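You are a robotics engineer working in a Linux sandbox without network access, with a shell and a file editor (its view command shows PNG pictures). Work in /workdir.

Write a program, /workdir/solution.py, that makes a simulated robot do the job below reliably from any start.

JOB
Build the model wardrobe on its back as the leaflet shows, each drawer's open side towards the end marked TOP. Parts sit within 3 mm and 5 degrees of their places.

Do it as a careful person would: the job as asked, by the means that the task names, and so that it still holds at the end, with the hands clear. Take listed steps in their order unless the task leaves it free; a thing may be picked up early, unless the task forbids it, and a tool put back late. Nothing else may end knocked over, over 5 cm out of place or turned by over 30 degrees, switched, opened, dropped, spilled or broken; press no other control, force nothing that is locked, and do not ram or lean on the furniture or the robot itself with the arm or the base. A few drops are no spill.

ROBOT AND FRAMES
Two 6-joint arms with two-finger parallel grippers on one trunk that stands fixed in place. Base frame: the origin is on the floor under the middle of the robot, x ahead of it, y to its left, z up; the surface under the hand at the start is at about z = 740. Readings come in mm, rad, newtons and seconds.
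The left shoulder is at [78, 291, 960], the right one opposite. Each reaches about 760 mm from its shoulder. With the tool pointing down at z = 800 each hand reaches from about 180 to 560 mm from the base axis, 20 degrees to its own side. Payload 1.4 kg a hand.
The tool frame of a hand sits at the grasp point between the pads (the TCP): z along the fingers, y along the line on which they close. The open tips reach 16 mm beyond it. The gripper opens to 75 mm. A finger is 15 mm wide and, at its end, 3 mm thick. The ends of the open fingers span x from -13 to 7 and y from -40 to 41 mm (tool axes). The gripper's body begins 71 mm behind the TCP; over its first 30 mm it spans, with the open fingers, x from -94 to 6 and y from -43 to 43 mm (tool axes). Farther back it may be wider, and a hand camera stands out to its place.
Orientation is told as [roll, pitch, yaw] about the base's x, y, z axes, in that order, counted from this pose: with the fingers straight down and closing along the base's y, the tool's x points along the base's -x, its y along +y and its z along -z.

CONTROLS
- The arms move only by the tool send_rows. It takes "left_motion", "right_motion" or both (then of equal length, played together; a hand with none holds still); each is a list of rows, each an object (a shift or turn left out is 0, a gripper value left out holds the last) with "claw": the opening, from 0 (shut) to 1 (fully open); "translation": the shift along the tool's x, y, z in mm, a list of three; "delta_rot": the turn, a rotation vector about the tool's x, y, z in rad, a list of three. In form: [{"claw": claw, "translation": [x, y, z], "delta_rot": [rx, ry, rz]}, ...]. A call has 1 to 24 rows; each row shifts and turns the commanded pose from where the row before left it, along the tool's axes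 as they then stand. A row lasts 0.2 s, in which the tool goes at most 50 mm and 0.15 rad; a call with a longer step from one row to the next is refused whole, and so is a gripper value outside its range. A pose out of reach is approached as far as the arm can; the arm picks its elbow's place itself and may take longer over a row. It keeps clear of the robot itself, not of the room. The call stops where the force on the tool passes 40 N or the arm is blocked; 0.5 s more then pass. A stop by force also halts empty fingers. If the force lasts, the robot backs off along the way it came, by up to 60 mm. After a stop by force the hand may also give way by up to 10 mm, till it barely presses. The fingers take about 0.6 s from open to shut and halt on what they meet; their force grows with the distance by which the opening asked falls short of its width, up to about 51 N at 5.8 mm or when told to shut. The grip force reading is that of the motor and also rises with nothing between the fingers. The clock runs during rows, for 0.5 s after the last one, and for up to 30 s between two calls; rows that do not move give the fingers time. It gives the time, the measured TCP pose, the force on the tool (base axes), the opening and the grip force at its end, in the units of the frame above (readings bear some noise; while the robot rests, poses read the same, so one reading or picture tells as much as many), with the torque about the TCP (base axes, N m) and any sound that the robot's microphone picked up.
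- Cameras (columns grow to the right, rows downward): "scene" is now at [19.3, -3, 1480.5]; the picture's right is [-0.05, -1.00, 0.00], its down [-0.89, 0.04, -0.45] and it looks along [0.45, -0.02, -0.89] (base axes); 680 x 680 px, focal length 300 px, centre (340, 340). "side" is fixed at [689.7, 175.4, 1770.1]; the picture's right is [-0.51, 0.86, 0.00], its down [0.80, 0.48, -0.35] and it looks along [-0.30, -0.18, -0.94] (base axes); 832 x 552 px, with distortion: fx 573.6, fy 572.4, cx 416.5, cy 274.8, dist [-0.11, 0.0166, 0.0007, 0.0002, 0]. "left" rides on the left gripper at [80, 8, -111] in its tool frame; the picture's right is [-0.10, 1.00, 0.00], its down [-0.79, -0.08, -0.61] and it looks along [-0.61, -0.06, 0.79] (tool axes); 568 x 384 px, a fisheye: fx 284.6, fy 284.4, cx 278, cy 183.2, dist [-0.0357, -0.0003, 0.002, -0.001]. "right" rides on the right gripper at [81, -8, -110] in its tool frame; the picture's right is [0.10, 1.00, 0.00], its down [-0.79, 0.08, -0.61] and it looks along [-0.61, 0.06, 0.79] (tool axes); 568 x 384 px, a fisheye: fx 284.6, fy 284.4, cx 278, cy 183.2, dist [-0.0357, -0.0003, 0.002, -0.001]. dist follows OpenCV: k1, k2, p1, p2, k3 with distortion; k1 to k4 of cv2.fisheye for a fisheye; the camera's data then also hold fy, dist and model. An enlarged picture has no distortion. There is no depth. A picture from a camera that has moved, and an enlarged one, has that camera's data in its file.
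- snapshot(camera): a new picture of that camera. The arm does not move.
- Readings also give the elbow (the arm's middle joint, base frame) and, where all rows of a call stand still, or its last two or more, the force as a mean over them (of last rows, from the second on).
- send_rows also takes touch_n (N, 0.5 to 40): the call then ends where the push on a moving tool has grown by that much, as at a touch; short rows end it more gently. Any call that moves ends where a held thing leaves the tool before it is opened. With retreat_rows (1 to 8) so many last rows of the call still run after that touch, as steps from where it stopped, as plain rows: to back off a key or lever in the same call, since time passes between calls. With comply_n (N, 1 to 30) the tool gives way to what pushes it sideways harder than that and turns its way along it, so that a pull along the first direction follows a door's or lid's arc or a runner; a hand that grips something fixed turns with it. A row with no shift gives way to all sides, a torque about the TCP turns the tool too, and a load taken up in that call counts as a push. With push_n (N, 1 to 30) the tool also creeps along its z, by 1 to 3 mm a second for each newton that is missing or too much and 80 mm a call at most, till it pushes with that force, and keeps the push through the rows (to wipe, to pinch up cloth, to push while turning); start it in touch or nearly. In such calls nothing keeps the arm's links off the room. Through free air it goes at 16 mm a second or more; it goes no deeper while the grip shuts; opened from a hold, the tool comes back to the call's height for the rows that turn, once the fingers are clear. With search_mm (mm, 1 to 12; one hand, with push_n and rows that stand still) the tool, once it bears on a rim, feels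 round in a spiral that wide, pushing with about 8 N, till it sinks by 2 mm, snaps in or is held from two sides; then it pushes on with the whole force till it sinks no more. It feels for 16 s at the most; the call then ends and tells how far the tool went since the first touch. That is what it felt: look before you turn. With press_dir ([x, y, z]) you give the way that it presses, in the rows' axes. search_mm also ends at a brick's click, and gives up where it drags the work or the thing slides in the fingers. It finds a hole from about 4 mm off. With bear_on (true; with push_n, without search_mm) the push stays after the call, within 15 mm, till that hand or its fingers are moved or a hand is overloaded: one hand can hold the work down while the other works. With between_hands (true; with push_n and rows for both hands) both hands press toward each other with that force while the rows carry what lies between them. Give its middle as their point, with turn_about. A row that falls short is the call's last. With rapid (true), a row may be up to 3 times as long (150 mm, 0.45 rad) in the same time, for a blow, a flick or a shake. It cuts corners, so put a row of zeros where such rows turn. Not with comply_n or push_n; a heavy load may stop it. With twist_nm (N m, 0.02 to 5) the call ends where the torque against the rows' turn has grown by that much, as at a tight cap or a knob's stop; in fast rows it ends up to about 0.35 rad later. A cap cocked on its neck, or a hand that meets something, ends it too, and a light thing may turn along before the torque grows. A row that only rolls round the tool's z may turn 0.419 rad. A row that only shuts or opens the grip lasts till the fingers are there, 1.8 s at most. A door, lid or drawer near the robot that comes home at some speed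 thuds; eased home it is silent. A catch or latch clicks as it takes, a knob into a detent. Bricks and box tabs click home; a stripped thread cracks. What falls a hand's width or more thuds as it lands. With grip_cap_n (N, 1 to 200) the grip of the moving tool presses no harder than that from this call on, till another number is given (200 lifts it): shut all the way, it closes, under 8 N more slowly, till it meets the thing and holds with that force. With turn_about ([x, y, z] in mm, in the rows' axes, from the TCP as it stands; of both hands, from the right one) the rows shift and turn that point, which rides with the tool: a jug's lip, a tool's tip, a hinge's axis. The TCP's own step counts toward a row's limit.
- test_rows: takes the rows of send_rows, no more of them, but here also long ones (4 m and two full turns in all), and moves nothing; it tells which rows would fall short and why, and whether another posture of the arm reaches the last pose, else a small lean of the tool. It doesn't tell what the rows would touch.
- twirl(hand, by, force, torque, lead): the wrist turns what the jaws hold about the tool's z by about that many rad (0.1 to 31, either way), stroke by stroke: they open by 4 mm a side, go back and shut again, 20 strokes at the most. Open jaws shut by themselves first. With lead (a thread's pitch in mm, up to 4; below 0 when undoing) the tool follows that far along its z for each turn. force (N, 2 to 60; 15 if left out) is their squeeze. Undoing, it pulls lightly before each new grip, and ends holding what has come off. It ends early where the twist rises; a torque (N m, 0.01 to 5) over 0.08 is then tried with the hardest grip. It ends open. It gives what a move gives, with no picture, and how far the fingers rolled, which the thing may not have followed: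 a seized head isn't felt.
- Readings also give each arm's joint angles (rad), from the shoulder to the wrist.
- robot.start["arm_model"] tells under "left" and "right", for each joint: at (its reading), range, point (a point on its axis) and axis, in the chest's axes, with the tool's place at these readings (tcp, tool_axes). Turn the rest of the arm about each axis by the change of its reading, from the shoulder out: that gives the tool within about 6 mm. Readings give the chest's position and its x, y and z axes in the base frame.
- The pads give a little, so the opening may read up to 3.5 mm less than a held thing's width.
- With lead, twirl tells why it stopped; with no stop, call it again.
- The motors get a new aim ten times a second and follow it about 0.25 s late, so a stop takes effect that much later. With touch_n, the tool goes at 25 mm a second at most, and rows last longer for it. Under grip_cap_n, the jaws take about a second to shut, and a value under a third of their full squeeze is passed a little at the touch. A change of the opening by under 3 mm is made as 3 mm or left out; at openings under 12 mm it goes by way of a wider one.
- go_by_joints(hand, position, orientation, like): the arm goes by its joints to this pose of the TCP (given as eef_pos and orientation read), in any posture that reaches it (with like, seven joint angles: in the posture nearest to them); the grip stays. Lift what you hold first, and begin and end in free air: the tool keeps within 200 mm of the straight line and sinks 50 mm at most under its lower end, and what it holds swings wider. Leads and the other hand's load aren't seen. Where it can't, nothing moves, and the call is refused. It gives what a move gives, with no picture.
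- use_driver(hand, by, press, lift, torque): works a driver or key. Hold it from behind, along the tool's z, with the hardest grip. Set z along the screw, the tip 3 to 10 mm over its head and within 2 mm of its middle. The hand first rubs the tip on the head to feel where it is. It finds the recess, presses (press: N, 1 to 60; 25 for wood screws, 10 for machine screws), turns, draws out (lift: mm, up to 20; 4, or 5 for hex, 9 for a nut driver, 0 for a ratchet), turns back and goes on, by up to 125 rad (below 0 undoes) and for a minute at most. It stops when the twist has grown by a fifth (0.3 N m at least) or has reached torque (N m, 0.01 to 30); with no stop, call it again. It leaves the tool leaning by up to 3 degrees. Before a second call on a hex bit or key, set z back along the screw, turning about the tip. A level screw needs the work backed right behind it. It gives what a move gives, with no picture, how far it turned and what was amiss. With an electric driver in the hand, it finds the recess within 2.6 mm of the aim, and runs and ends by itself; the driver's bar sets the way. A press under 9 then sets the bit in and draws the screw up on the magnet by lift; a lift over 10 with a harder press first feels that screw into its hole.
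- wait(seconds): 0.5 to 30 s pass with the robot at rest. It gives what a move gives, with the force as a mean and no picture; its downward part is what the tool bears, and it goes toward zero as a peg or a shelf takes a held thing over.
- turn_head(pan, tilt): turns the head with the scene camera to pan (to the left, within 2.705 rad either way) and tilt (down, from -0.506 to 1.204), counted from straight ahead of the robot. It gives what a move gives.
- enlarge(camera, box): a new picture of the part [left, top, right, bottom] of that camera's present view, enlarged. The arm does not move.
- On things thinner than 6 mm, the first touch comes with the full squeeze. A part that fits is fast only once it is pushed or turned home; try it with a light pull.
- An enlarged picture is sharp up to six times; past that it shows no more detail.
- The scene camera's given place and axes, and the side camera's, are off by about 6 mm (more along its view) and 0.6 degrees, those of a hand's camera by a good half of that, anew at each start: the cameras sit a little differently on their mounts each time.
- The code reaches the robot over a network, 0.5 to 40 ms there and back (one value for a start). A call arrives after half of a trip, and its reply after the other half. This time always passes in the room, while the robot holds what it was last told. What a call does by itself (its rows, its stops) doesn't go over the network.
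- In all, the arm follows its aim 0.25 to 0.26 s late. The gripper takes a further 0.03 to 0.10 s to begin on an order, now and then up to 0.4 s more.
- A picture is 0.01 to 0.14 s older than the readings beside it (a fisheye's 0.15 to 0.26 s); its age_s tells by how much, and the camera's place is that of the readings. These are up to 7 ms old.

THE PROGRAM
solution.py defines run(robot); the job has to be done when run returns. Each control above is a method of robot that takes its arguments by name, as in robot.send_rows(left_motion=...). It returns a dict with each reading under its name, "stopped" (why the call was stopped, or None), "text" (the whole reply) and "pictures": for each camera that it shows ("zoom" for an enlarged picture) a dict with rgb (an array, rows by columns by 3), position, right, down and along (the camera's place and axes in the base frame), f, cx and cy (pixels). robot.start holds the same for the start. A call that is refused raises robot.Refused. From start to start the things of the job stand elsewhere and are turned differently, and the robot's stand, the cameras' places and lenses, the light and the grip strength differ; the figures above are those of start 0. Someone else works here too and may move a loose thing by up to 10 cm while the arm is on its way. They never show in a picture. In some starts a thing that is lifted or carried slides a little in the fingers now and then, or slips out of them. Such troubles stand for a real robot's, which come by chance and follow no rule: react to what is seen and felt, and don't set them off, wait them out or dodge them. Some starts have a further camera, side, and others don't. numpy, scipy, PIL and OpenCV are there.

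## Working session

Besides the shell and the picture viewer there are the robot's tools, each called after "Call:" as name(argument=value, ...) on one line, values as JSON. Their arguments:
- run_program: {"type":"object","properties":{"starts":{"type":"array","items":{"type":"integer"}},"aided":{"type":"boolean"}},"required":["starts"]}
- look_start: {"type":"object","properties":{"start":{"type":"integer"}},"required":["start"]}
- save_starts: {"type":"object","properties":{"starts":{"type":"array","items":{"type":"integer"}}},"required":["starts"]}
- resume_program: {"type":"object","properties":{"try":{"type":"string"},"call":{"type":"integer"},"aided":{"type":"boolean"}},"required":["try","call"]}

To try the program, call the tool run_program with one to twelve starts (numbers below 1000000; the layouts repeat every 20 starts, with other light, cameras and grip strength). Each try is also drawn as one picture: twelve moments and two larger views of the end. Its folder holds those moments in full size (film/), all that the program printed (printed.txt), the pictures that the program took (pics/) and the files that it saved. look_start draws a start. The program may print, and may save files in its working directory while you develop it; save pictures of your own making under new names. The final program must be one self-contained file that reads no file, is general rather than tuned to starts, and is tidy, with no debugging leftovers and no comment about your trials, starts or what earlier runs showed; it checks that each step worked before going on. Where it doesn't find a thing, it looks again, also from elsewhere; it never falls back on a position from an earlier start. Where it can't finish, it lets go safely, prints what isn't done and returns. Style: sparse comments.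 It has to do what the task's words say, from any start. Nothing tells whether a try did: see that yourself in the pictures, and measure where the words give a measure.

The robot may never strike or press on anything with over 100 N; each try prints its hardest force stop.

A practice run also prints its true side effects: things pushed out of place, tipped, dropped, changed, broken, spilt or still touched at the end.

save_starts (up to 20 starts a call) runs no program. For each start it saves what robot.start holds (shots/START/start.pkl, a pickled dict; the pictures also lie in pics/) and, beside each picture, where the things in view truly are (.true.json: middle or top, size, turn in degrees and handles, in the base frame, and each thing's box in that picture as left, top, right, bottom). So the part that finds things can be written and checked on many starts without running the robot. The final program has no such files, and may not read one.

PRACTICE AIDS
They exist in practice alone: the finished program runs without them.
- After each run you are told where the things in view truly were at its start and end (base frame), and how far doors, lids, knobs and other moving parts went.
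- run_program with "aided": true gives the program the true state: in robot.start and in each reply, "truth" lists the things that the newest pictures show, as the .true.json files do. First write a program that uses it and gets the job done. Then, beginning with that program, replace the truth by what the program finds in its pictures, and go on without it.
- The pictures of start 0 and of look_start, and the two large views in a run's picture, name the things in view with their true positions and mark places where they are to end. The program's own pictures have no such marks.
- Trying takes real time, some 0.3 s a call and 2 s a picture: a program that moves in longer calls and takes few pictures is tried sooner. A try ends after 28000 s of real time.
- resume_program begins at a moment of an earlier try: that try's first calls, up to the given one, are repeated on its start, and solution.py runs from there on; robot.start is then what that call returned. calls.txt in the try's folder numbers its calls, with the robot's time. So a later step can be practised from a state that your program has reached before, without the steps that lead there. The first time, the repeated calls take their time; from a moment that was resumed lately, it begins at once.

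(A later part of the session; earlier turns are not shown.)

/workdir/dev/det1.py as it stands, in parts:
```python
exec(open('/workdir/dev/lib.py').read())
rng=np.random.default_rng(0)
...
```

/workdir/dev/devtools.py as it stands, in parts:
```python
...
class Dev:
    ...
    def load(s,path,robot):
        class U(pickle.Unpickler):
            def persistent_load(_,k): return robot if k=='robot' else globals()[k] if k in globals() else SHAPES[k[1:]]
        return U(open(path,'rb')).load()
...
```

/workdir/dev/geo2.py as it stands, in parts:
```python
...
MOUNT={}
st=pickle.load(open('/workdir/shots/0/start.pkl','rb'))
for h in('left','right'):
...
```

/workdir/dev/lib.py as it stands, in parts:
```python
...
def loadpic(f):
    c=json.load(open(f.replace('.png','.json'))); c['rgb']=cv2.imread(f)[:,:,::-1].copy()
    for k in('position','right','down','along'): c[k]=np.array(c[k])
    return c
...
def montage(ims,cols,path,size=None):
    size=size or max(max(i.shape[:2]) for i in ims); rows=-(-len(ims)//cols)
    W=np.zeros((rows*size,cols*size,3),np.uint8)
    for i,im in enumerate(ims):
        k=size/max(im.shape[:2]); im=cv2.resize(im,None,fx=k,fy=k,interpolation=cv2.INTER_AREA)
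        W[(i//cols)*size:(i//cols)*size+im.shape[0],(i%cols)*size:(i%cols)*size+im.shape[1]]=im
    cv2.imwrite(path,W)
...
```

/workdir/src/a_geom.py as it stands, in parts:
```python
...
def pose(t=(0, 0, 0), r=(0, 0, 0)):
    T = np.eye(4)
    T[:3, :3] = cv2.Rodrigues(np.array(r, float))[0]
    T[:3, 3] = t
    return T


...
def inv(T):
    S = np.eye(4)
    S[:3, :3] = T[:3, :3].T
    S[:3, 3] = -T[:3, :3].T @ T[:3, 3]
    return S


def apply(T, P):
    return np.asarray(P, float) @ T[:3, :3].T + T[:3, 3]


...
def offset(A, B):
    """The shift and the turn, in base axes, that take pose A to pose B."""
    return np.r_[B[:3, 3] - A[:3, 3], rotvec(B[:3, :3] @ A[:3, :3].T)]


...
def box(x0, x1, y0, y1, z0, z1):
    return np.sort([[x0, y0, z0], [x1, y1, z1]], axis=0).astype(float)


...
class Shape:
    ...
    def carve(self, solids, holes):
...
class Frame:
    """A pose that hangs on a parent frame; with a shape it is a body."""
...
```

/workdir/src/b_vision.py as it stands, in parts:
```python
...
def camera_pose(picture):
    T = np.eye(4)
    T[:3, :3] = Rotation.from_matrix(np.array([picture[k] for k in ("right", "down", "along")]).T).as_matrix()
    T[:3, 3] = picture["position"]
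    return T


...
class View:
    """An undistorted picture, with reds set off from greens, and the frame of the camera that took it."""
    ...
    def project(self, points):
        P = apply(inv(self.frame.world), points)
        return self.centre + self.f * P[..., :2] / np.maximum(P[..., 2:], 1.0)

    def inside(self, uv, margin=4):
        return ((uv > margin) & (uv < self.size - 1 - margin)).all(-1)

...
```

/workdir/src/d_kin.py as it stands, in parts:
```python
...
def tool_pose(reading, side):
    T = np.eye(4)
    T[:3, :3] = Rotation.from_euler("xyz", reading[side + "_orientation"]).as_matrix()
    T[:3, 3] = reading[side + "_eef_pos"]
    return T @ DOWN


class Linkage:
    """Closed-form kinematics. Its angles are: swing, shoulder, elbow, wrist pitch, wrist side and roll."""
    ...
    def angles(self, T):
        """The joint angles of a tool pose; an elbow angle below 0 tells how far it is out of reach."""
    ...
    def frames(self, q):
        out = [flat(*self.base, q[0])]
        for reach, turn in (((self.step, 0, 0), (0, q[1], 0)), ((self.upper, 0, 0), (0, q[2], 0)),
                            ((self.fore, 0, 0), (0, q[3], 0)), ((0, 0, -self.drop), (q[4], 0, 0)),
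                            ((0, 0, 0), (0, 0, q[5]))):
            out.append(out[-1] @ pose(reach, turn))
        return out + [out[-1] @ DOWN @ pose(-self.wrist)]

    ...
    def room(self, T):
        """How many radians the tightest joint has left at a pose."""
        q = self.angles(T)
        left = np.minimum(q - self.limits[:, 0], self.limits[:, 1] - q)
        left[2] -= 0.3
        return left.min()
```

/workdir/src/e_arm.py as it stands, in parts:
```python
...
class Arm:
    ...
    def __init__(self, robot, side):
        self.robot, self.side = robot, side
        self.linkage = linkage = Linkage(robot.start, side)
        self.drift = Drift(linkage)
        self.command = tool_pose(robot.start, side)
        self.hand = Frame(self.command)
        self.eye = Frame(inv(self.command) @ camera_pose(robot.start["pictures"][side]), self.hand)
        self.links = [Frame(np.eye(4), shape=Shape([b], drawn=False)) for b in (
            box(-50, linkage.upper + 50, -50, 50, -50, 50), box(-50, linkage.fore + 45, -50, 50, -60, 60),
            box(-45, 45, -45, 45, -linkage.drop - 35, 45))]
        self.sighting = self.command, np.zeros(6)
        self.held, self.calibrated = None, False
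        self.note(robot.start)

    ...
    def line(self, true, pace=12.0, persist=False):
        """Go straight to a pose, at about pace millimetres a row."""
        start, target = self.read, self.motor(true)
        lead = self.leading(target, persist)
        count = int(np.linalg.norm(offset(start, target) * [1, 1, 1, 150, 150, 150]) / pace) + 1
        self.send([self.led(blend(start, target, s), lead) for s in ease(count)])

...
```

View /tmp/a.png

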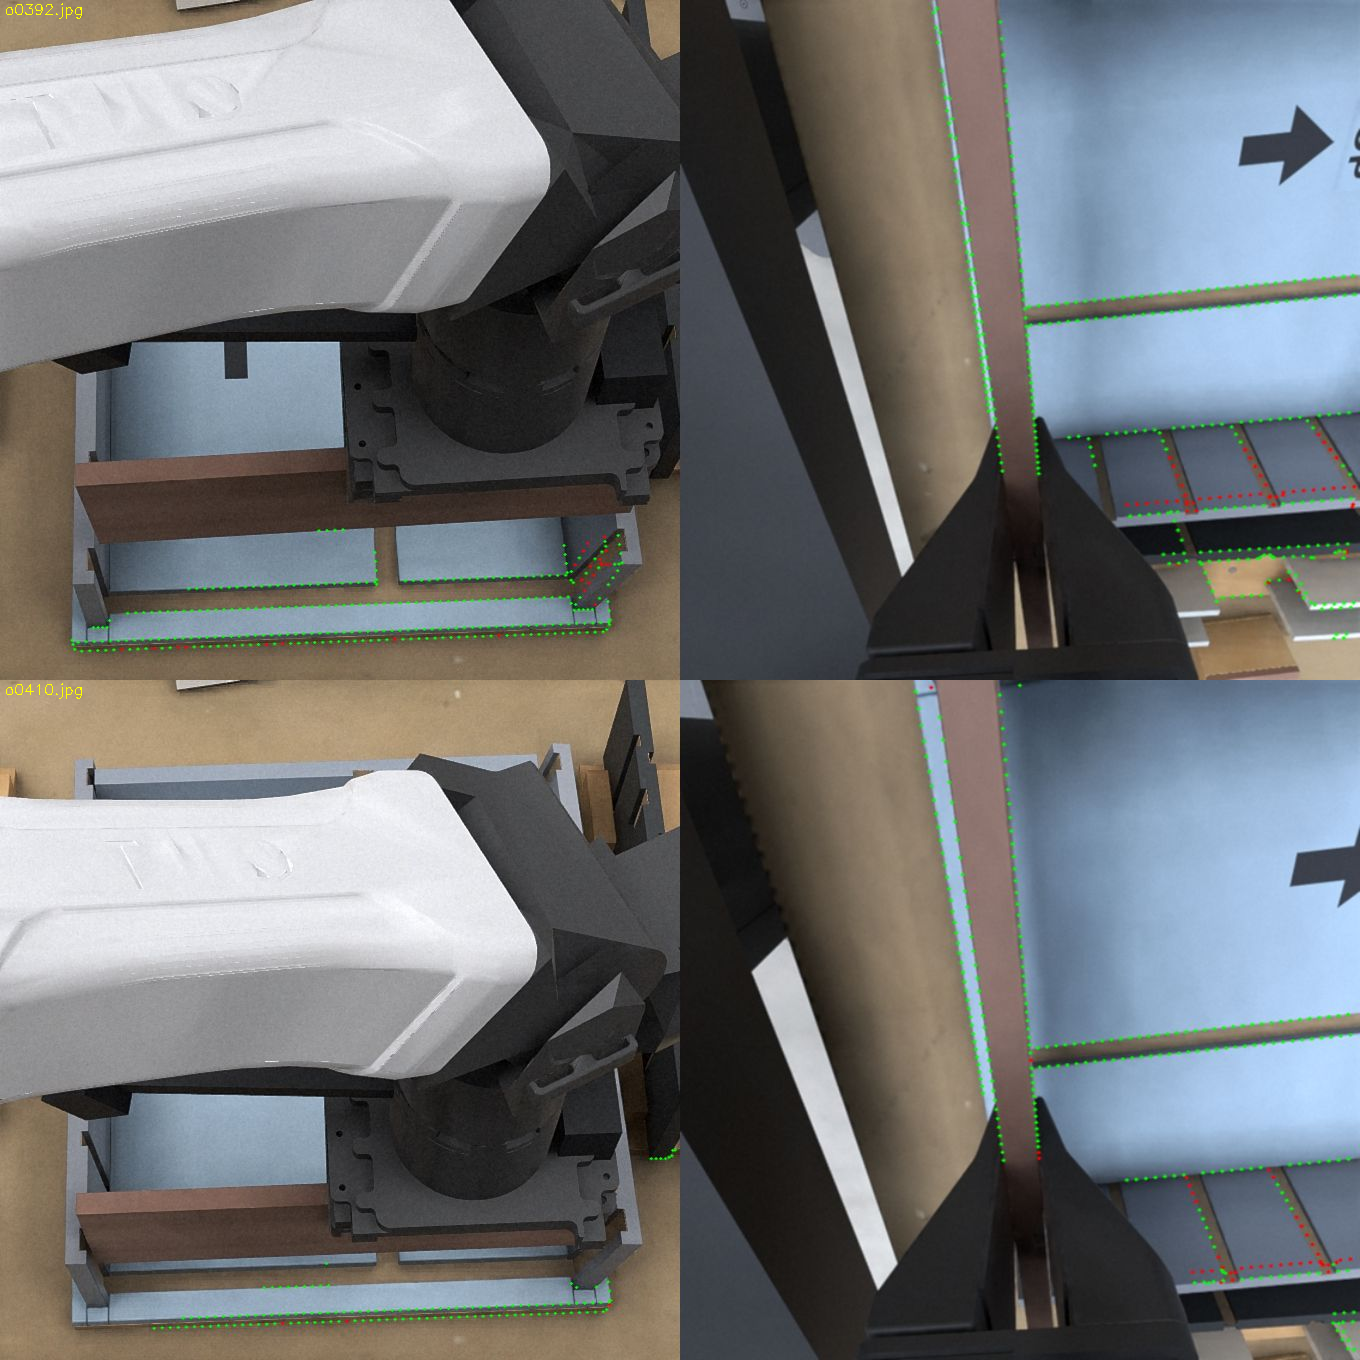

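View /tmp/b.png

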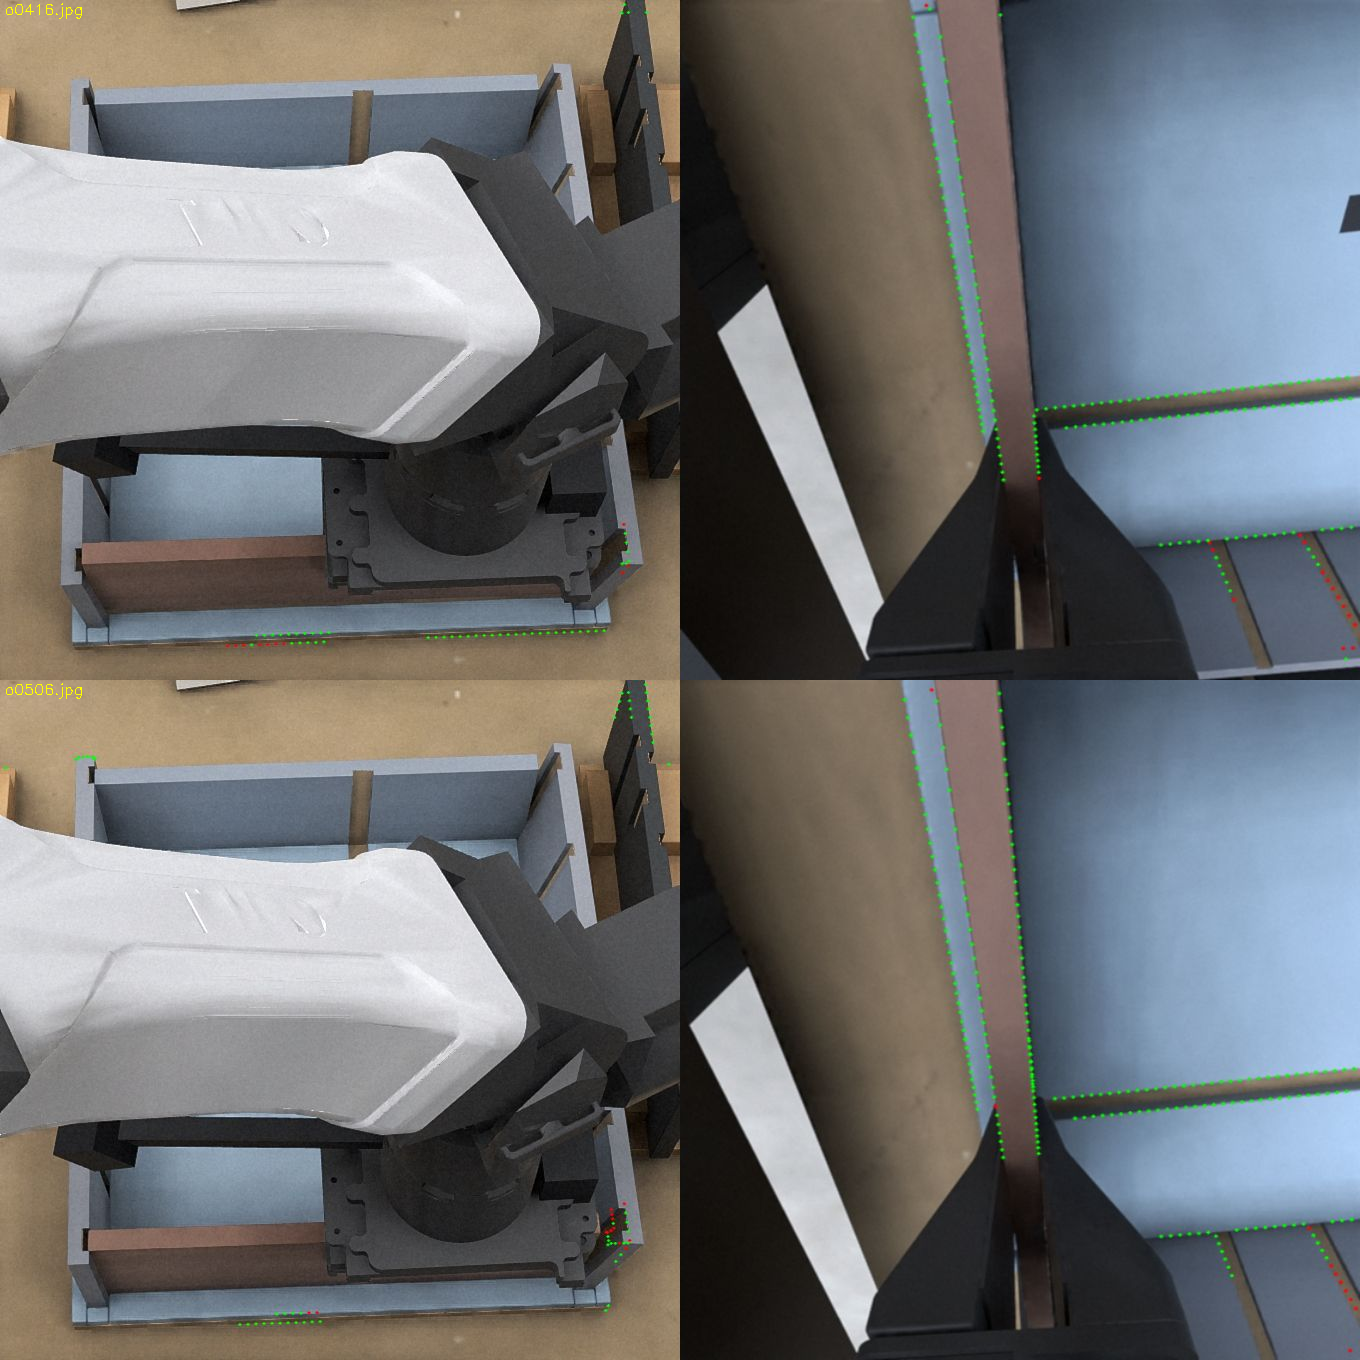

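```bash
cd /workdir && ls runs/012_start2/pics | head -8; ls runs/012_start2/pics | wc -l; ls runs/012_start2/pics | tail -4; sed -n '385,393p' runs/012_start2/calls.txt | cut -c1-300; cat runs/012_start2/pics/$(ls runs/012_start2/pics | grep json | tail -1); du -sh runs; df -h . | tail -1; ls runs/012_start*/ck*
```

```text
000_left.json
000_left.png
000_right.json
000_right.png
000_scene.json
000_scene.png
000_side.json
000_side.png
602
544_zoom.json
544_zoom.png
545_zoom.json
545_zoom.png
385 410.9 s send_rows
386 413.0 s send_rows
387 413.0 s enlarge
388 413.1 s enlarge
389 419.0 s send_rows
390 421.6 s send_rows
391 421.6 s enlarge
392 421.6 s enlarge
393 423.7 s send_rows
{"position": [253.8, 49.4, 909.7], "right": [0.9944, -0.1042, 0.0201], "down": [-0.093, -0.7647, 0.6377], "along": [-0.0511, -0.636, -0.77], "f": 427.1, "cx": 278.7, "cy": 395.5, "age_s": 0.181}1.2G	runs
/dev/vda        252G  2.9G   79G   4% /
runs/012_start0/ck0121.pkl
runs/012_start0/ck0140.pkl
runs/012_start0/ck0169.pkl
runs/012_start1/ck0112.pkl
runs/012_start1/ck0131.pkl
runs/012_start1/ck0169.pkl
runs/012_start1/ck0199.pkl
runs/012_start1/ck0231.pkl
runs/012_start1/ck0248.pkl
runs/012_start1/ck0282.pkl
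runs/012_start1/ck0405.pkl
runs/012_start1/ck0423.pkl
runs/012_start1/ck0457.pkl
runs/012_start2/ck0096.pkl
runs/012_start2/ck0116.pkl
runs/012_start2/ck0163.pkl
runs/012_start2/ck0193.pkl
runs/012_start2/ck0228.pkl
runs/012_start2/ck0252.pkl
runs/012_start2/ck0283.pkl
runs/012_start2/ck0337.pkl
runs/012_start2/ck0355.pkl
runs/012_start2/ck0388.pkl
```

```bash
cd /workdir && cat > dev/carve.py <<'E'
exec(open('/workdir/dev/lib.py').read())
start=pickle.load(open('/workdir/shots/0/start.pkl','rb'))
G={'upper':((-60,330),(-80,80),(-90,90)),'fore':((-70,330),(-80,80),(-100,110)),'drop':((-70,80),(-70,70),(-130,70)),'w5':((-70,80),(-70,70),(-130,70)),'hand':((-115,125),(-70,70),(-240,-40))}
grids={k:np.stack(np.meshgrid(*[np.arange(a,b,4.) for a,b in v],indexing='ij'),-1) for k,v in G.items()}
free={k:np.zeros(g.shape[:3]) for k,g in grids.items()}; seen={k:np.zeros(g.shape[:3]) for k,g in grids.items()}
L={s:Linkage(start,s) for s in('left','right')}
print(L['left'].upper,L['left'].fore,L['left'].drop,L['left'].wrist,L['left'].step)
mount={s:inv(tool_pose(start,s))@camera_pose(start['pictures'][s]) for s in L}
n=0
for run in('012_start1','012_start2','012_start0'):
    fs=sorted(glob.glob(f'/workdir/runs/{run}/pics/*_zoom.png')); last=None
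    for a,b in zip(fs,fs[1:]):
        ja,jb=[json.load(open(f.replace('.png','.json'))) for f in(a,b)]
        if not(ja['position'][2]>1400 and jb['position'][2]<1300): continue
        C=camera_pose(jb)
        # which arm: the one whose pose is feasible with least strain
        cands=[(abs(L[s].angles(C@inv(mount[s]))[0]),s) for s in L]
        calls=None
        s=SIDE.get((run,a)) if 'SIDE' in globals() else None
        pic=loadpic(a); V=View(pic,Frame(camera_pose(pic))); rgb=cv2.GaussianBlur(pic['rgb'].astype(np.float32),(0,0),1.5)
        ok=((rgb.max(2)-rgb.min(2))/(rgb.max(2)+10)>0.2)&(rgb.max(2)>70)
        best=None
        for s in L:
            T=C@inv(mount[s]); F=L[s].frames(L[s].angles(T))
            uv=V.project(np.linspace(F[2][:3,3],F[3][:3,3],20)); uv=np.r_[uv,V.project(apply(T,np.linspace([-44,0,-90],[-44,0,-200],10)))]
            m=V.inside(uv); sc=ok[tuple(uv[m].astype(int).T[::-1])].sum()-0.01*m.sum()+100*(L[s].room(T)<-0.1)
            if best is None or sc<best[0]: best=sc,s,T,F
        _,s,T,F=best
        if best[0]>2 or (last is not None and np.linalg.norm(offset(last,T)[:3])<12): continue
        last=T; n+=1
        for k,W in(('upper',F[1]),('fore',F[2]),('drop',F[3]),('w5',F[4]),('hand',T)):
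            uv=V.project(apply(W,grids[k])); m=V.inside(uv); seen[k]+=m
            free[k][m]+=ok[tuple(uv[m].astype(int).T[::-1])]
print(n); pickle.dump((G,free,seen),open('/tmp/carve.pkl','wb'))
ims=[]
for k in G:
    occ=(free[k]<=0.04*seen[k])&(seen[k]>=3)
    for ax in(2,1,0):
        o=occ.sum(ax).T.astype(float); o=np.where(o>0,80+175*o/max(o.max(),1),0).astype(np.uint8)
        im=cv2.cvtColor(cv2.resize(o,None,fx=4,fy=4,interpolation=0),8); u,v=[G[k][i] for i in range(3) if i!=ax]
        for x in range(-300,400,50):
            cv2.line(im,(x-u[0],0),(x-u[0],999),(0,0,255) if x==0 else (0,110,0)); cv2.line(im,(0,x-v[0]),(999,x-v[0]),(0,0,255) if x==0 else (0,110,0))
        im=im[::-1].copy(); cv2.putText(im,k+' '+'xyz'.replace('xyz'[ax],''),(2,12),0,0.45,(0,255,255)); W=np.zeros((210,410,3),np.uint8); W[:im.shape[0],:im.shape[1]]=im; ims.append(W)
cv2.imwrite('/tmp/a.png',np.vstack([np.hstack(ims[i:i+3]) for i in range(0,len(ims),3)]))
E
OMP_NUM_THREADS=1 python3 dev/carve.py
```

```text
263.9771770437741 252.1604846124785 74.02647977354717 [ -43.99    0.05 -166.26] 19.946177578674074
151Traceback (most recent call last):
  File "/workdir/dev/carve.py", line 43, in <module>
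    im=im[::-1].copy(); cv2.putText(im,k+' '+'xyz'.replace('xyz'[ax],''),(2,12),0,0.45,(0,255,255)); W=np.zeros((210,410,3),np.uint8); W[:im.shape[0],:im.shape[1]]=im; ims.append(W)
                                                                                                                                       ~^^^^^^^^^^^^^^^^^^^^^^^^^^^
ValueError: could not broadcast input array from shape (212,400,3) into shape (210,400,3)
```

View /tmp/a.png

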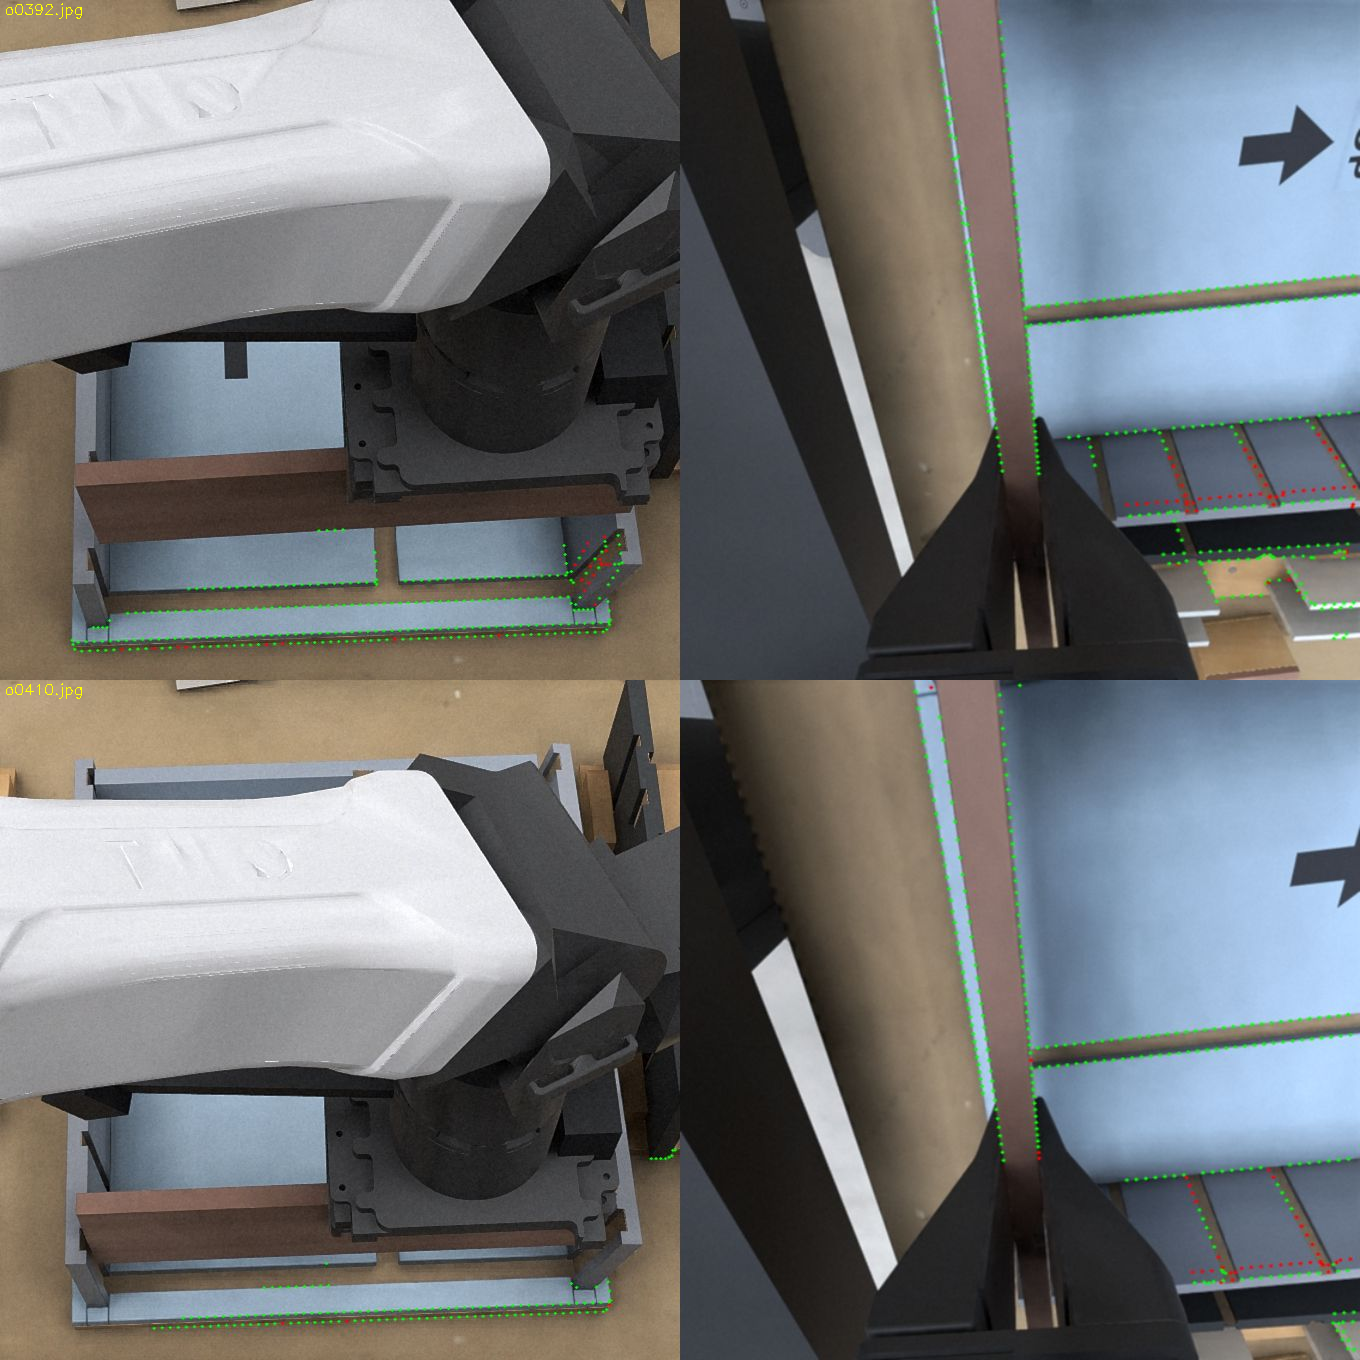

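```bash
cd /workdir && sed -i 's/np.zeros((210,410,3)/np.zeros((215,410,3)/' dev/carve.py && OMP_NUM_THREADS=1 python3 dev/carve.py && cp /tmp/a.png /tmp/c.png
```

```text
263.9771770437741 252.1604846124785 74.02647977354717 [ -43.99    0.05 -166.26] 19.946177578674074
151
```

View /tmp/c.png

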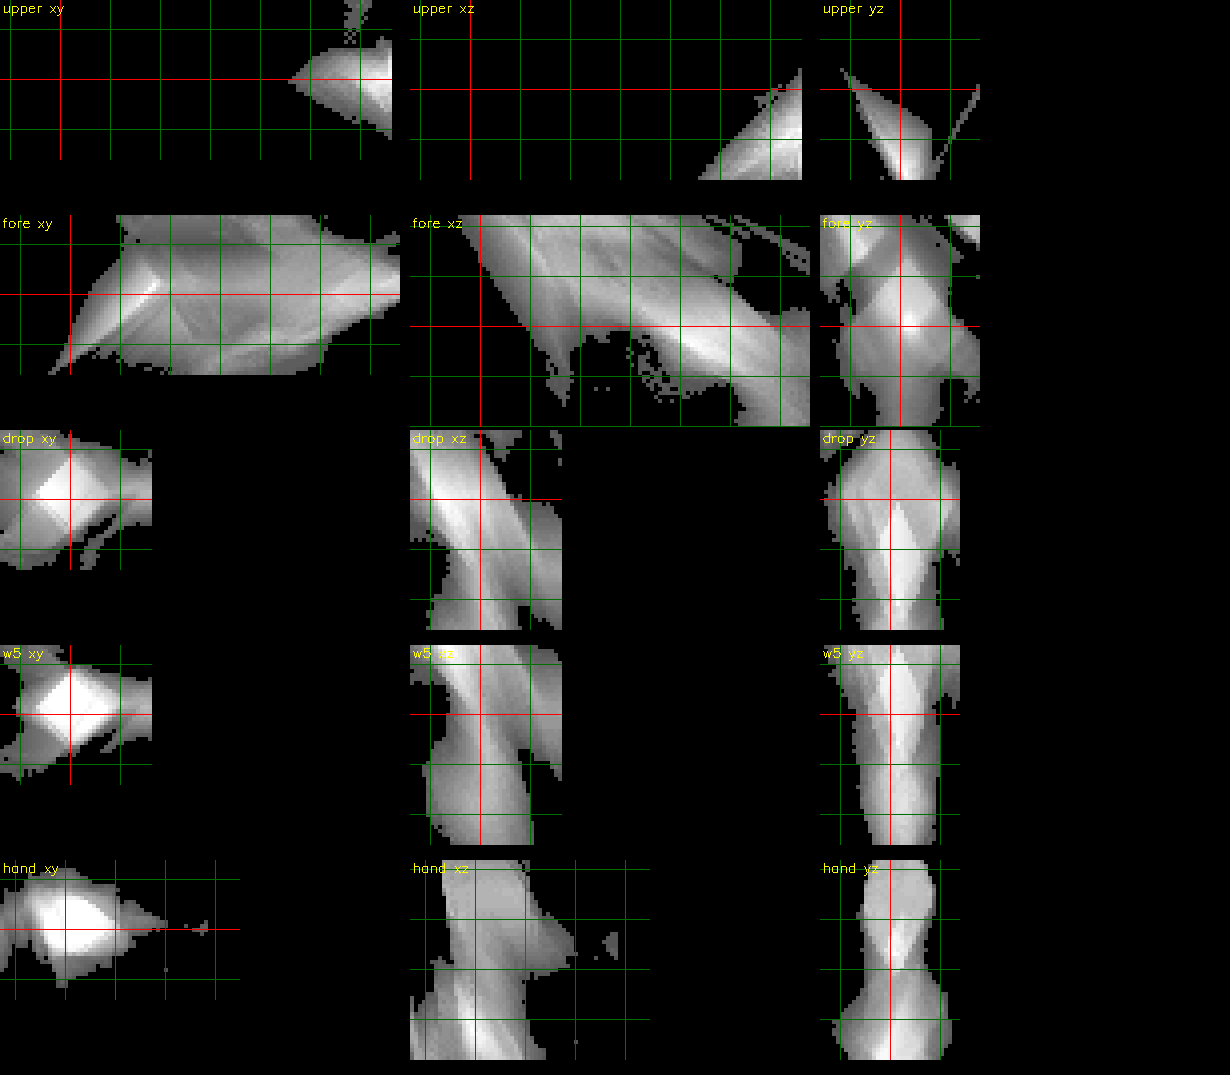

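```bash
cd /workdir && cat > dev/armdraw.py <<'E'
exec(open('/workdir/dev/lib.py').read())
start=pickle.load(open('/workdir/shots/0/start.pkl','rb'))
L={s:Linkage(start,s) for s in('left','right')}
mount={s:inv(tool_pose(start,s))@camera_pose(start['pictures'][s]) for s in L}
def links(s,T):
    F=L[s].frames(L[s].angles(T))
    return [(F[1],[box(-35,299,-36,36,-35,35)]),(F[2]@pose(r=(0,0.24,0)),[box(-30,45,-36,36,-30,82),box(45,200,-21,21,38,82),box(200,272,-30,30,32,88)]),
      (F[3],[box(-30,30,-30,30,-100,0)]),(T,[box(-92,5,-42,42,-82,-62),box(-72,-16,-28,28,-170,-82),box(66,96,-22,22,-128,-100),box(-12,72,-12,12,-122,-106)])]
def draw(pic,items):
    V=View(pic,Frame(camera_pose(pic))); im=pic['rgb'][:,:,::-1].copy()
    for (W,bs),c in zip(items,[(255,0,0),(0,0,255),(0,255,0),(0,255,255)]*2):
        for b in bs:
            uv=V.project(apply(W,list(itertools.product(*b.T)))); cv2.polylines(im,[cv2.convexHull(uv.astype(np.int32))],True,c,1,cv2.LINE_AA)
    return im
ims=[]
for run,ks,s in(('012_start2',(8,14,50,100,130),'left'),('012_start2',(70,85,90,96),'right')):
    fs=sorted(glob.glob(f'/workdir/runs/{run}/pics/*_zoom.png')); prs=[]
    for a,b in zip(fs,fs[1:]):
        ja,jb=[json.load(open(f.replace('.png','.json'))) for f in(a,b)]
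        if ja['position'][2]>1400 and jb['position'][2]<1300: prs.append((a,jb))
    for k in ks:
        k={70:48,85:72,90:78,96:53,50:35}.get(k,k)
        a,jb=prs[min(k,len(prs)-1)]; ims.append(draw(loadpic(a),links(s,camera_pose(jb)@inv(mount[s]))))
montage(ims,3,'/tmp/a.png',460)
E
OMP_NUM_THREADS=1 python3 dev/armdraw.py
```

```text
(no output)
```

View /tmp/a.png

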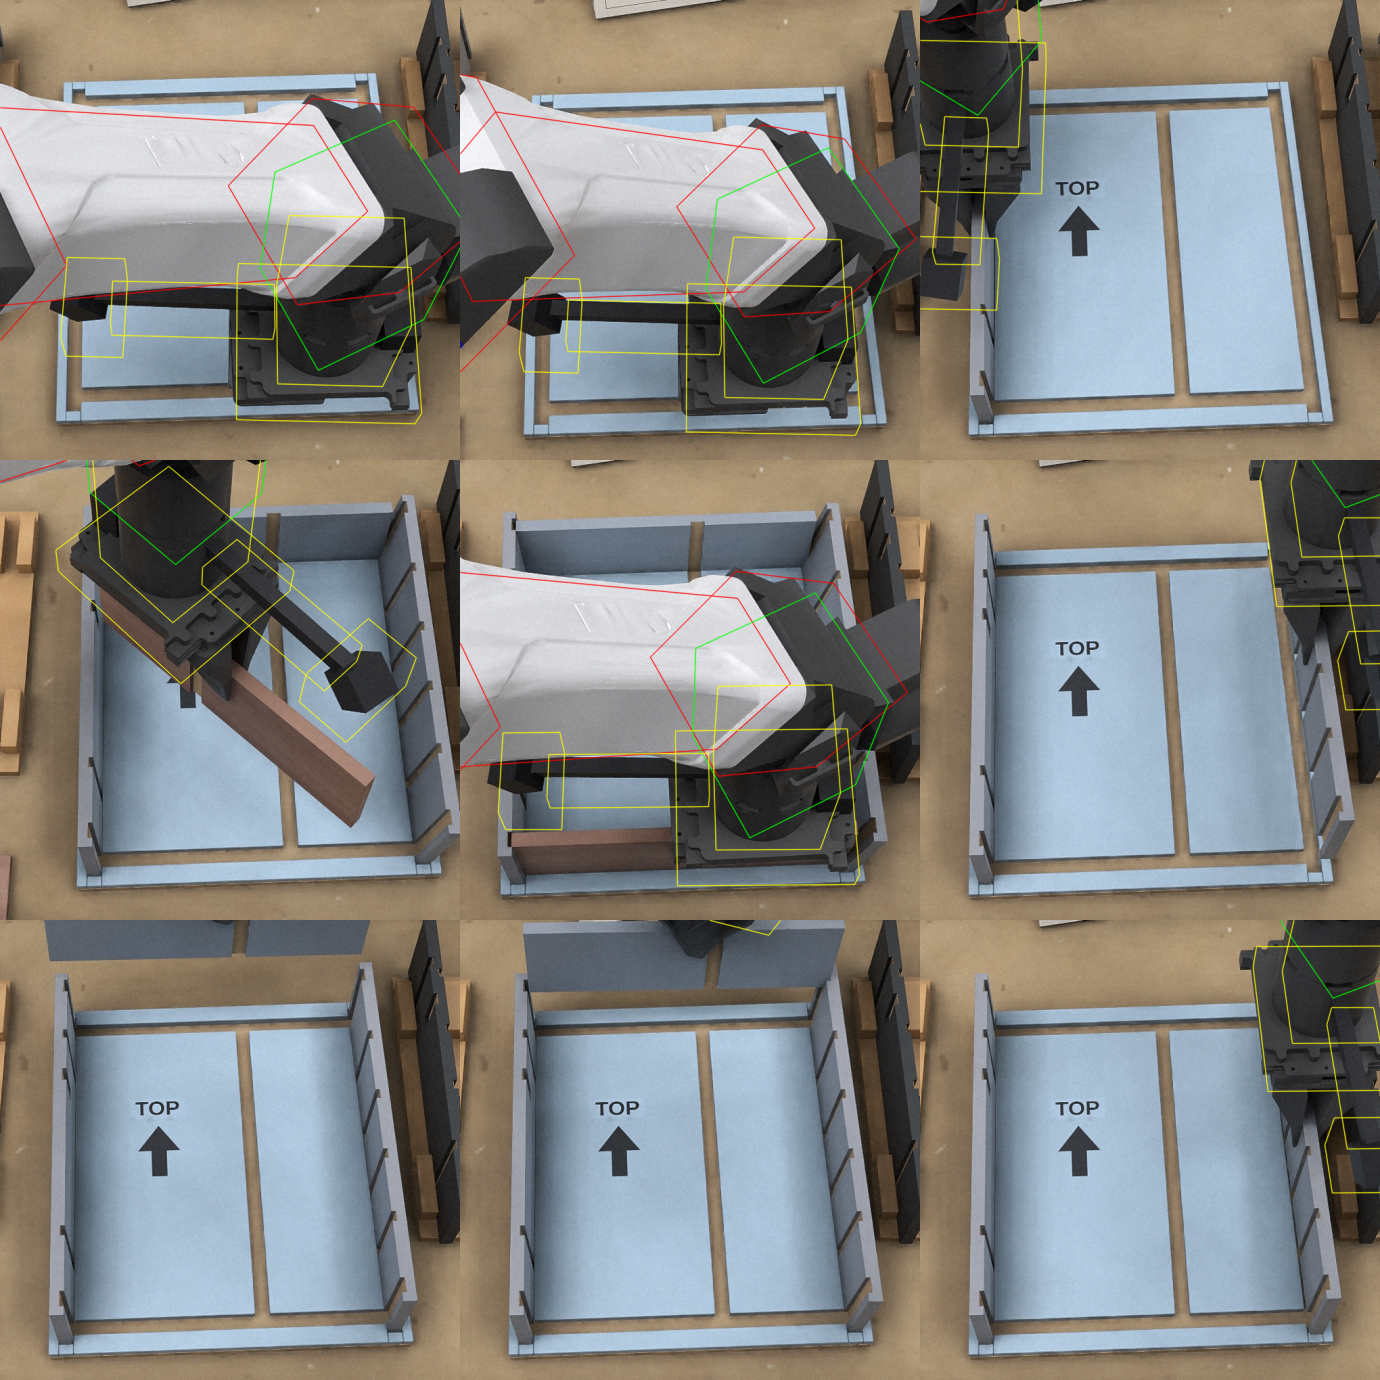

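```bash
cd /workdir && awk '/CHECKPOINT picked roof/{f++} f>=2' runs/012_start1/log.txt | grep -v '   obs' | cut -c1-120 | head -75
```

```text
 282  330  58 CHECKPOINT picked roof
 286  336  58 hover [ 6.24  1.3  27.81  5.53  1.98 33.86]
 292  342  59 above [ 5.5 -5.   5. ] [ 3.79  1.03 -6.37  3.08  2.18  1.42] [-1.   0.5  0.4]
 295  345  59 above [ 5.5 -5.   5. ] [ 6.47  1.48 -9.41  5.73  2.33  0.82] [ 1.1  0.2 -1.2]
 298  348  60 above [ 5.5 -5.   5. ] [ 4.3   3.46 -7.99  3.64  3.37  0.72] [ 1.8  0.5 -0.6]
 301  350  60 above [ 5.5 -5.   5. ] [ 5.19  0.74 -6.15  4.47  0.44  2.83] [-0.3  0.5 -0.3]
 304  353  60 below [-1.5 -5.   5. ] [ 0.81  0.29 -7.05  0.1   0.61  1.77] [ 2.1  0.4 -0.7]
 307  356  60 above [-1.5 -5.   2. ] [ 0.03  0.25 -6.73 -2.2   0.5   0.27] [ 0.2  0.5 -1.2]
 310  359  61 above [-1.5 -5.   2. ] [-0.1   0.29 -4.04 -2.8   0.48  2.17] [ 0.8  0.4 -0.8]
 313  362  61 above [-1.5 -5.   2. ] [ 0.03  0.21 -6.84 -2.8   0.47 -0.51] [ 0.6 -0.1 -0.1]
 316  364  61 above [-1.5 -5.   2. ] [ 0.16  0.23 -8.79 -2.95  0.54 -2.45] [ 1.4  0.2 -0.6]
 319  367  61 below [-1 -7 -4] [ 0.06  0.25 -8.38 -2.81  0.53 -6.04] [-1.2  0.1 -0.9]
 322  370  62 down -18.9 [  0.36   0.32 -19.23  -3.07   0.87 -19.46] [ 0.  -0.3 -0.2]
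 325  374  62 down -38.9 [  1.57   0.39 -38.57  -3.83   1.01 -38.5 ] [0.7 0.3 0.5]
 328  377  62 down -58.9 [  1.74   0.24 -57.15  -3.01  -1.05 -57.04] [ 0.1 -0.2  1.6]
 331  380  63 above [  0.  -59.9 -59.9] [  1.78  -0.08 -57.54  -3.28  -0.88 -57.72] [-0.4 -1.   1.3]
 334  384  63 below [  0.  -69.9 -69.9] [  2.03   0.04 -58.19  -3.9   -1.84 -58.38] [-0.5 -2.2  3.9]
 337  388  63 below [  0.  -69.9 -69.9] [  2.14  -0.1  -58.55  -4.22  -2.22 -58.93] [-0.1 -1.6  4.8]
 340  391  63 above [  0.  -59.9 -59.9] [  2.41   0.25 -58.71  -4.74  -2.59 -59.08] [1.6 0.6 3.8]
 343  394  64 below [  0.  -69.9 -69.9] [  2.34   0.36 -58.79  -4.86  -2.12 -59.41] [ 0.3 -1.3  3.9]
 346  398  64 below [  0.  -69.9 -69.9] [  2.62   0.31 -59.06  -5.13  -1.97 -59.86] [-0.6 -0.2  6. ]
 349  401  64 above [  0.  -59.9 -59.9] [  2.6   -0.71 -59.17  -5.4   -1.47 -59.99] [-0.8 -1.4  2. ]
 352  404  65 below [  0.  -69.9 -69.9] [  2.91  -0.77 -59.22  -6.06  -1.33 -60.23] [-0.2 -0.9  5.2]
 355  408  65 below [  0.  -69.9 -69.9] [  3.65  -1.27 -59.63  -6.12  -0.87 -60.63] [ 0.6 -1.1  8. ]
 358  411  65 above [  0.  -59.9 -59.9] [  3.82  -1.59 -59.39  -6.1   -1.41 -60.15] [-1.9 -2.9  1.8]
 361  414  65 below [  0.  -69.9 -69.9] [  3.69  -1.64 -59.52  -6.14  -0.75 -60.49] [ 0.1 -0.5  6. ]
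 364  418  66 below [  0.  -69.9 -69.9] [  4.13  -1.56 -59.57  -6.1   -0.98 -60.64] [ 1.7 -1.3  7. ]
 367  421  66 above [  0.  -59.9 -59.9] [  4.7   -2.21 -59.49  -6.24  -1.42 -60.5 ] [-0.6 -2.4  3.3]
 370  424  66 below [  0.  -69.9 -69.9] [  4.96  -2.56 -59.46  -5.99  -1.98 -60.53] [ 0.5 -1.7  5.4]
 373  429  66 below [  0.  -69.9 -69.9] [  4.38  -2.85 -59.48  -6.24  -1.92 -60.52] [-0.5 -0.6  5.3]
 376  432  67 above [  0.  -59.9 -59.9] [  4.14  -3.13 -59.4   -6.09  -1.55 -60.42] [ 1.1 -2.   2.6]
 379  436  67 below [  0.  -69.9 -69.9] [  4.24  -3.18 -59.44  -6.54  -1.9  -60.36] [ 1.2 -1.6  4.2]
 382  440  67 below [  0.  -69.9 -69.9] [  4.39  -4.56 -59.6   -6.65  -1.87 -60.53] [ 0.1 -1.3  6.8]
 385  443  67 above [  0.  -59.9 -59.9] [  5.04  -4.46 -59.69  -6.92  -1.7  -60.42] [ 0.6 -0.9  3.6]
 388  447  68 below [  0.  -69.9 -69.9] [  5.75  -4.76 -59.95  -7.21  -1.94 -60.66] [ 2.  -1.1  6.4]
 391  451  68 below [  0.  -69.9 -69.9] [  6.11  -5.22 -59.94  -7.17  -2.4  -60.59] [ 0.  -1.   5.5]
 394  454  68 above [  0.  -59.9 -59.9] [  6.44  -5.36 -59.68  -7.11  -1.98 -60.56] [-0.5 -2.6  2.2]
 397  459  68 below [  0.  -69.9 -69.9] [  6.    -5.28 -64.19  -4.41  -2.68 -64.18] [-1.4 -1.2  0. ]
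 400  463  69 below [  0.  -69.9 -69.9] [  5.79  -5.67 -67.61  -5.22  -2.33 -67.02] [0.7 1.  4.1]
 405  469  69 SEATED roof [  1. 202.] [ 0.02 -0.06 -0.17 -0.04 -0.07 -0.13]
 405  469  69 CHECKPOINT floor
 405  469  70 PLAN floor left 6.9 [-2.55  0.   56.87] [ 0.17  0.   -0.98] [0. 1. 0.]
 411  479  70 pick floor 35.03 [  0.99 185.  ] [  3.36  -3.69 -64.94  -0.32  -0.53   0.13]
 414  482  70 pick floor 0 [  0.97 221.  ] [ -0.44  -0.15 -35.72  -0.07   0.08  -0.17]
 417  485  71 pick floor 0 [  0.93 213.  ] [-1.37  0.03 -0.92 -0.08  0.24 -0.1 ]
 419  487  71 gripped 8.4
 423  493  71 lifted [  0.93 230.  ] [ 1.13 -0.12  1.44 -0.54  0.06  0.04]
 423  493  71 CHECKPOINT picked floor
 429  505  72 set down 4 [-0.16  0.67  2.76 -0.47  0.38  0.12]
 432  509  72 set down -2 [ 0.85  0.47  0.42 -0.38  0.04  0.08]
 435  513  72 PLAN floor right 0.0 [-1.   0.  55.9] [ 0.  0. -1.] [0. 1. 0.]
 442  524  73 pick floor 36.0 [  1. 271.] [ -2.24   2.68 -67.98  -0.4   -0.    -0.01]
 445  527  73 pick floor 0 [  0.98 223.  ] [ -2.36   0.05 -37.72  -0.3    0.13   0.05]
 448  530  73 pick floor 0 [  0.98 297.  ] [-1.2   0.84 -1.96 -0.25  0.12  0.03]
 451  533  74 pick floor 0 [  0.98 294.  ] [-0.1   0.54  0.21 -0.12 -0.07  0.02]
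 453  536  74 gripped 8.4
 457  542  74 lifted [  0.98 246.  ] [ 0.58 -0.09 -0.61 -0.44 -0.14 -0.04]
 457  542  74 CHECKPOINT picked floor
 461  552  75 hover [ 8.55  3.77 19.32 -5.18 -2.76 22.33]
 467  558  75 above [ 5.5 -5.   5. ] [13.49 -0.13 -5.48 -1.73  1.47  5.62] [-0.4  0.2 -0.1]
 470  562  75 below [-1.5 -5.   5. ] [ 5.35  1.36 -6.84 -9.84  2.64  1.75] [ 1.4  0.8 -1.6]
 473  565  75 below [-1.5 -5.   5. ] [  3.82  -0.24  -5.89 -10.85  -0.17   3.77] [ 1.5  1.1 -0.5]
 476  568  76 above [ 5.5 -5.   5. ] [ 7.99 -0.72 -5.87 -7.16 -1.75  3.54] [-0.4 -0.6 -1. ]
 479  572  76 above [ 5.5 -5.   5. ] [ 7.99  1.15 -6.66 -4.95  0.88  2.25] [-0.4 -1.1 -0.6]
 482  575  76 above [ 5.5 -5.   5. ] [10.16  2.17 -5.54 -5.23  1.18  2.78] [-1.3 -0.3 -1.6]
 485  578  76 above [ 5.5 -5.   5. ] [ 9.36  0.7  -5.46 -4.5   1.23  3.46] [-1.2 -0.6 -1.9]
 488  581  77 below [-1.5 -5.   5. ] [ 6.88  0.68 -6.76 -8.16  1.69  3.07] [-0.4  0.9 -1. ]
 491  584  77 below [-1.5 -5.   5. ] [ 5.71 -1.33 -5.28 -9.07 -0.23  5.52] [ 0.7 -0.1 -1.4]
 494  587  77 above [ 5.5 -5.   5. ] [ 7.47 -1.37 -6.14 -7.51 -1.41  3.6 ] [ 0.4 -0.7 -1.1]
 497  590  77 above [ 5.5 -5.   5. ] [ 7.33  1.26 -6.35 -5.57  1.16  2.38] [-0.1 -1.1 -1. ]
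 500  593  77 above [ 5.5 -5.   5. ] [10.73  1.85 -4.58 -3.83  1.4   4.12] [ 0.1 -0.8 -1.2]
 503  596  77 above [ 5.5 -5.   5. ] [12.41  0.14 -5.66 -2.84  1.32  3.93] [ 0.3  1.  -0.3]
 506  600  78 below [-1.5 -5.   5. ] [  4.71   0.15  -6.02 -10.23   1.38   3.34] [-0.1  1.2 -0.4]
 509  603  78 below [-1.5 -5.   5. ] [ 4.91 -0.34 -5.15 -9.78  0.94  4.76] [ 0.1  0.7 -0.7]
 512  606  78 above [ 5.5 -5.   5. ] [ 9.62 -0.1  -5.78 -5.37 -2.04  4.43] [-0.2 -1.9 -0.4]
```

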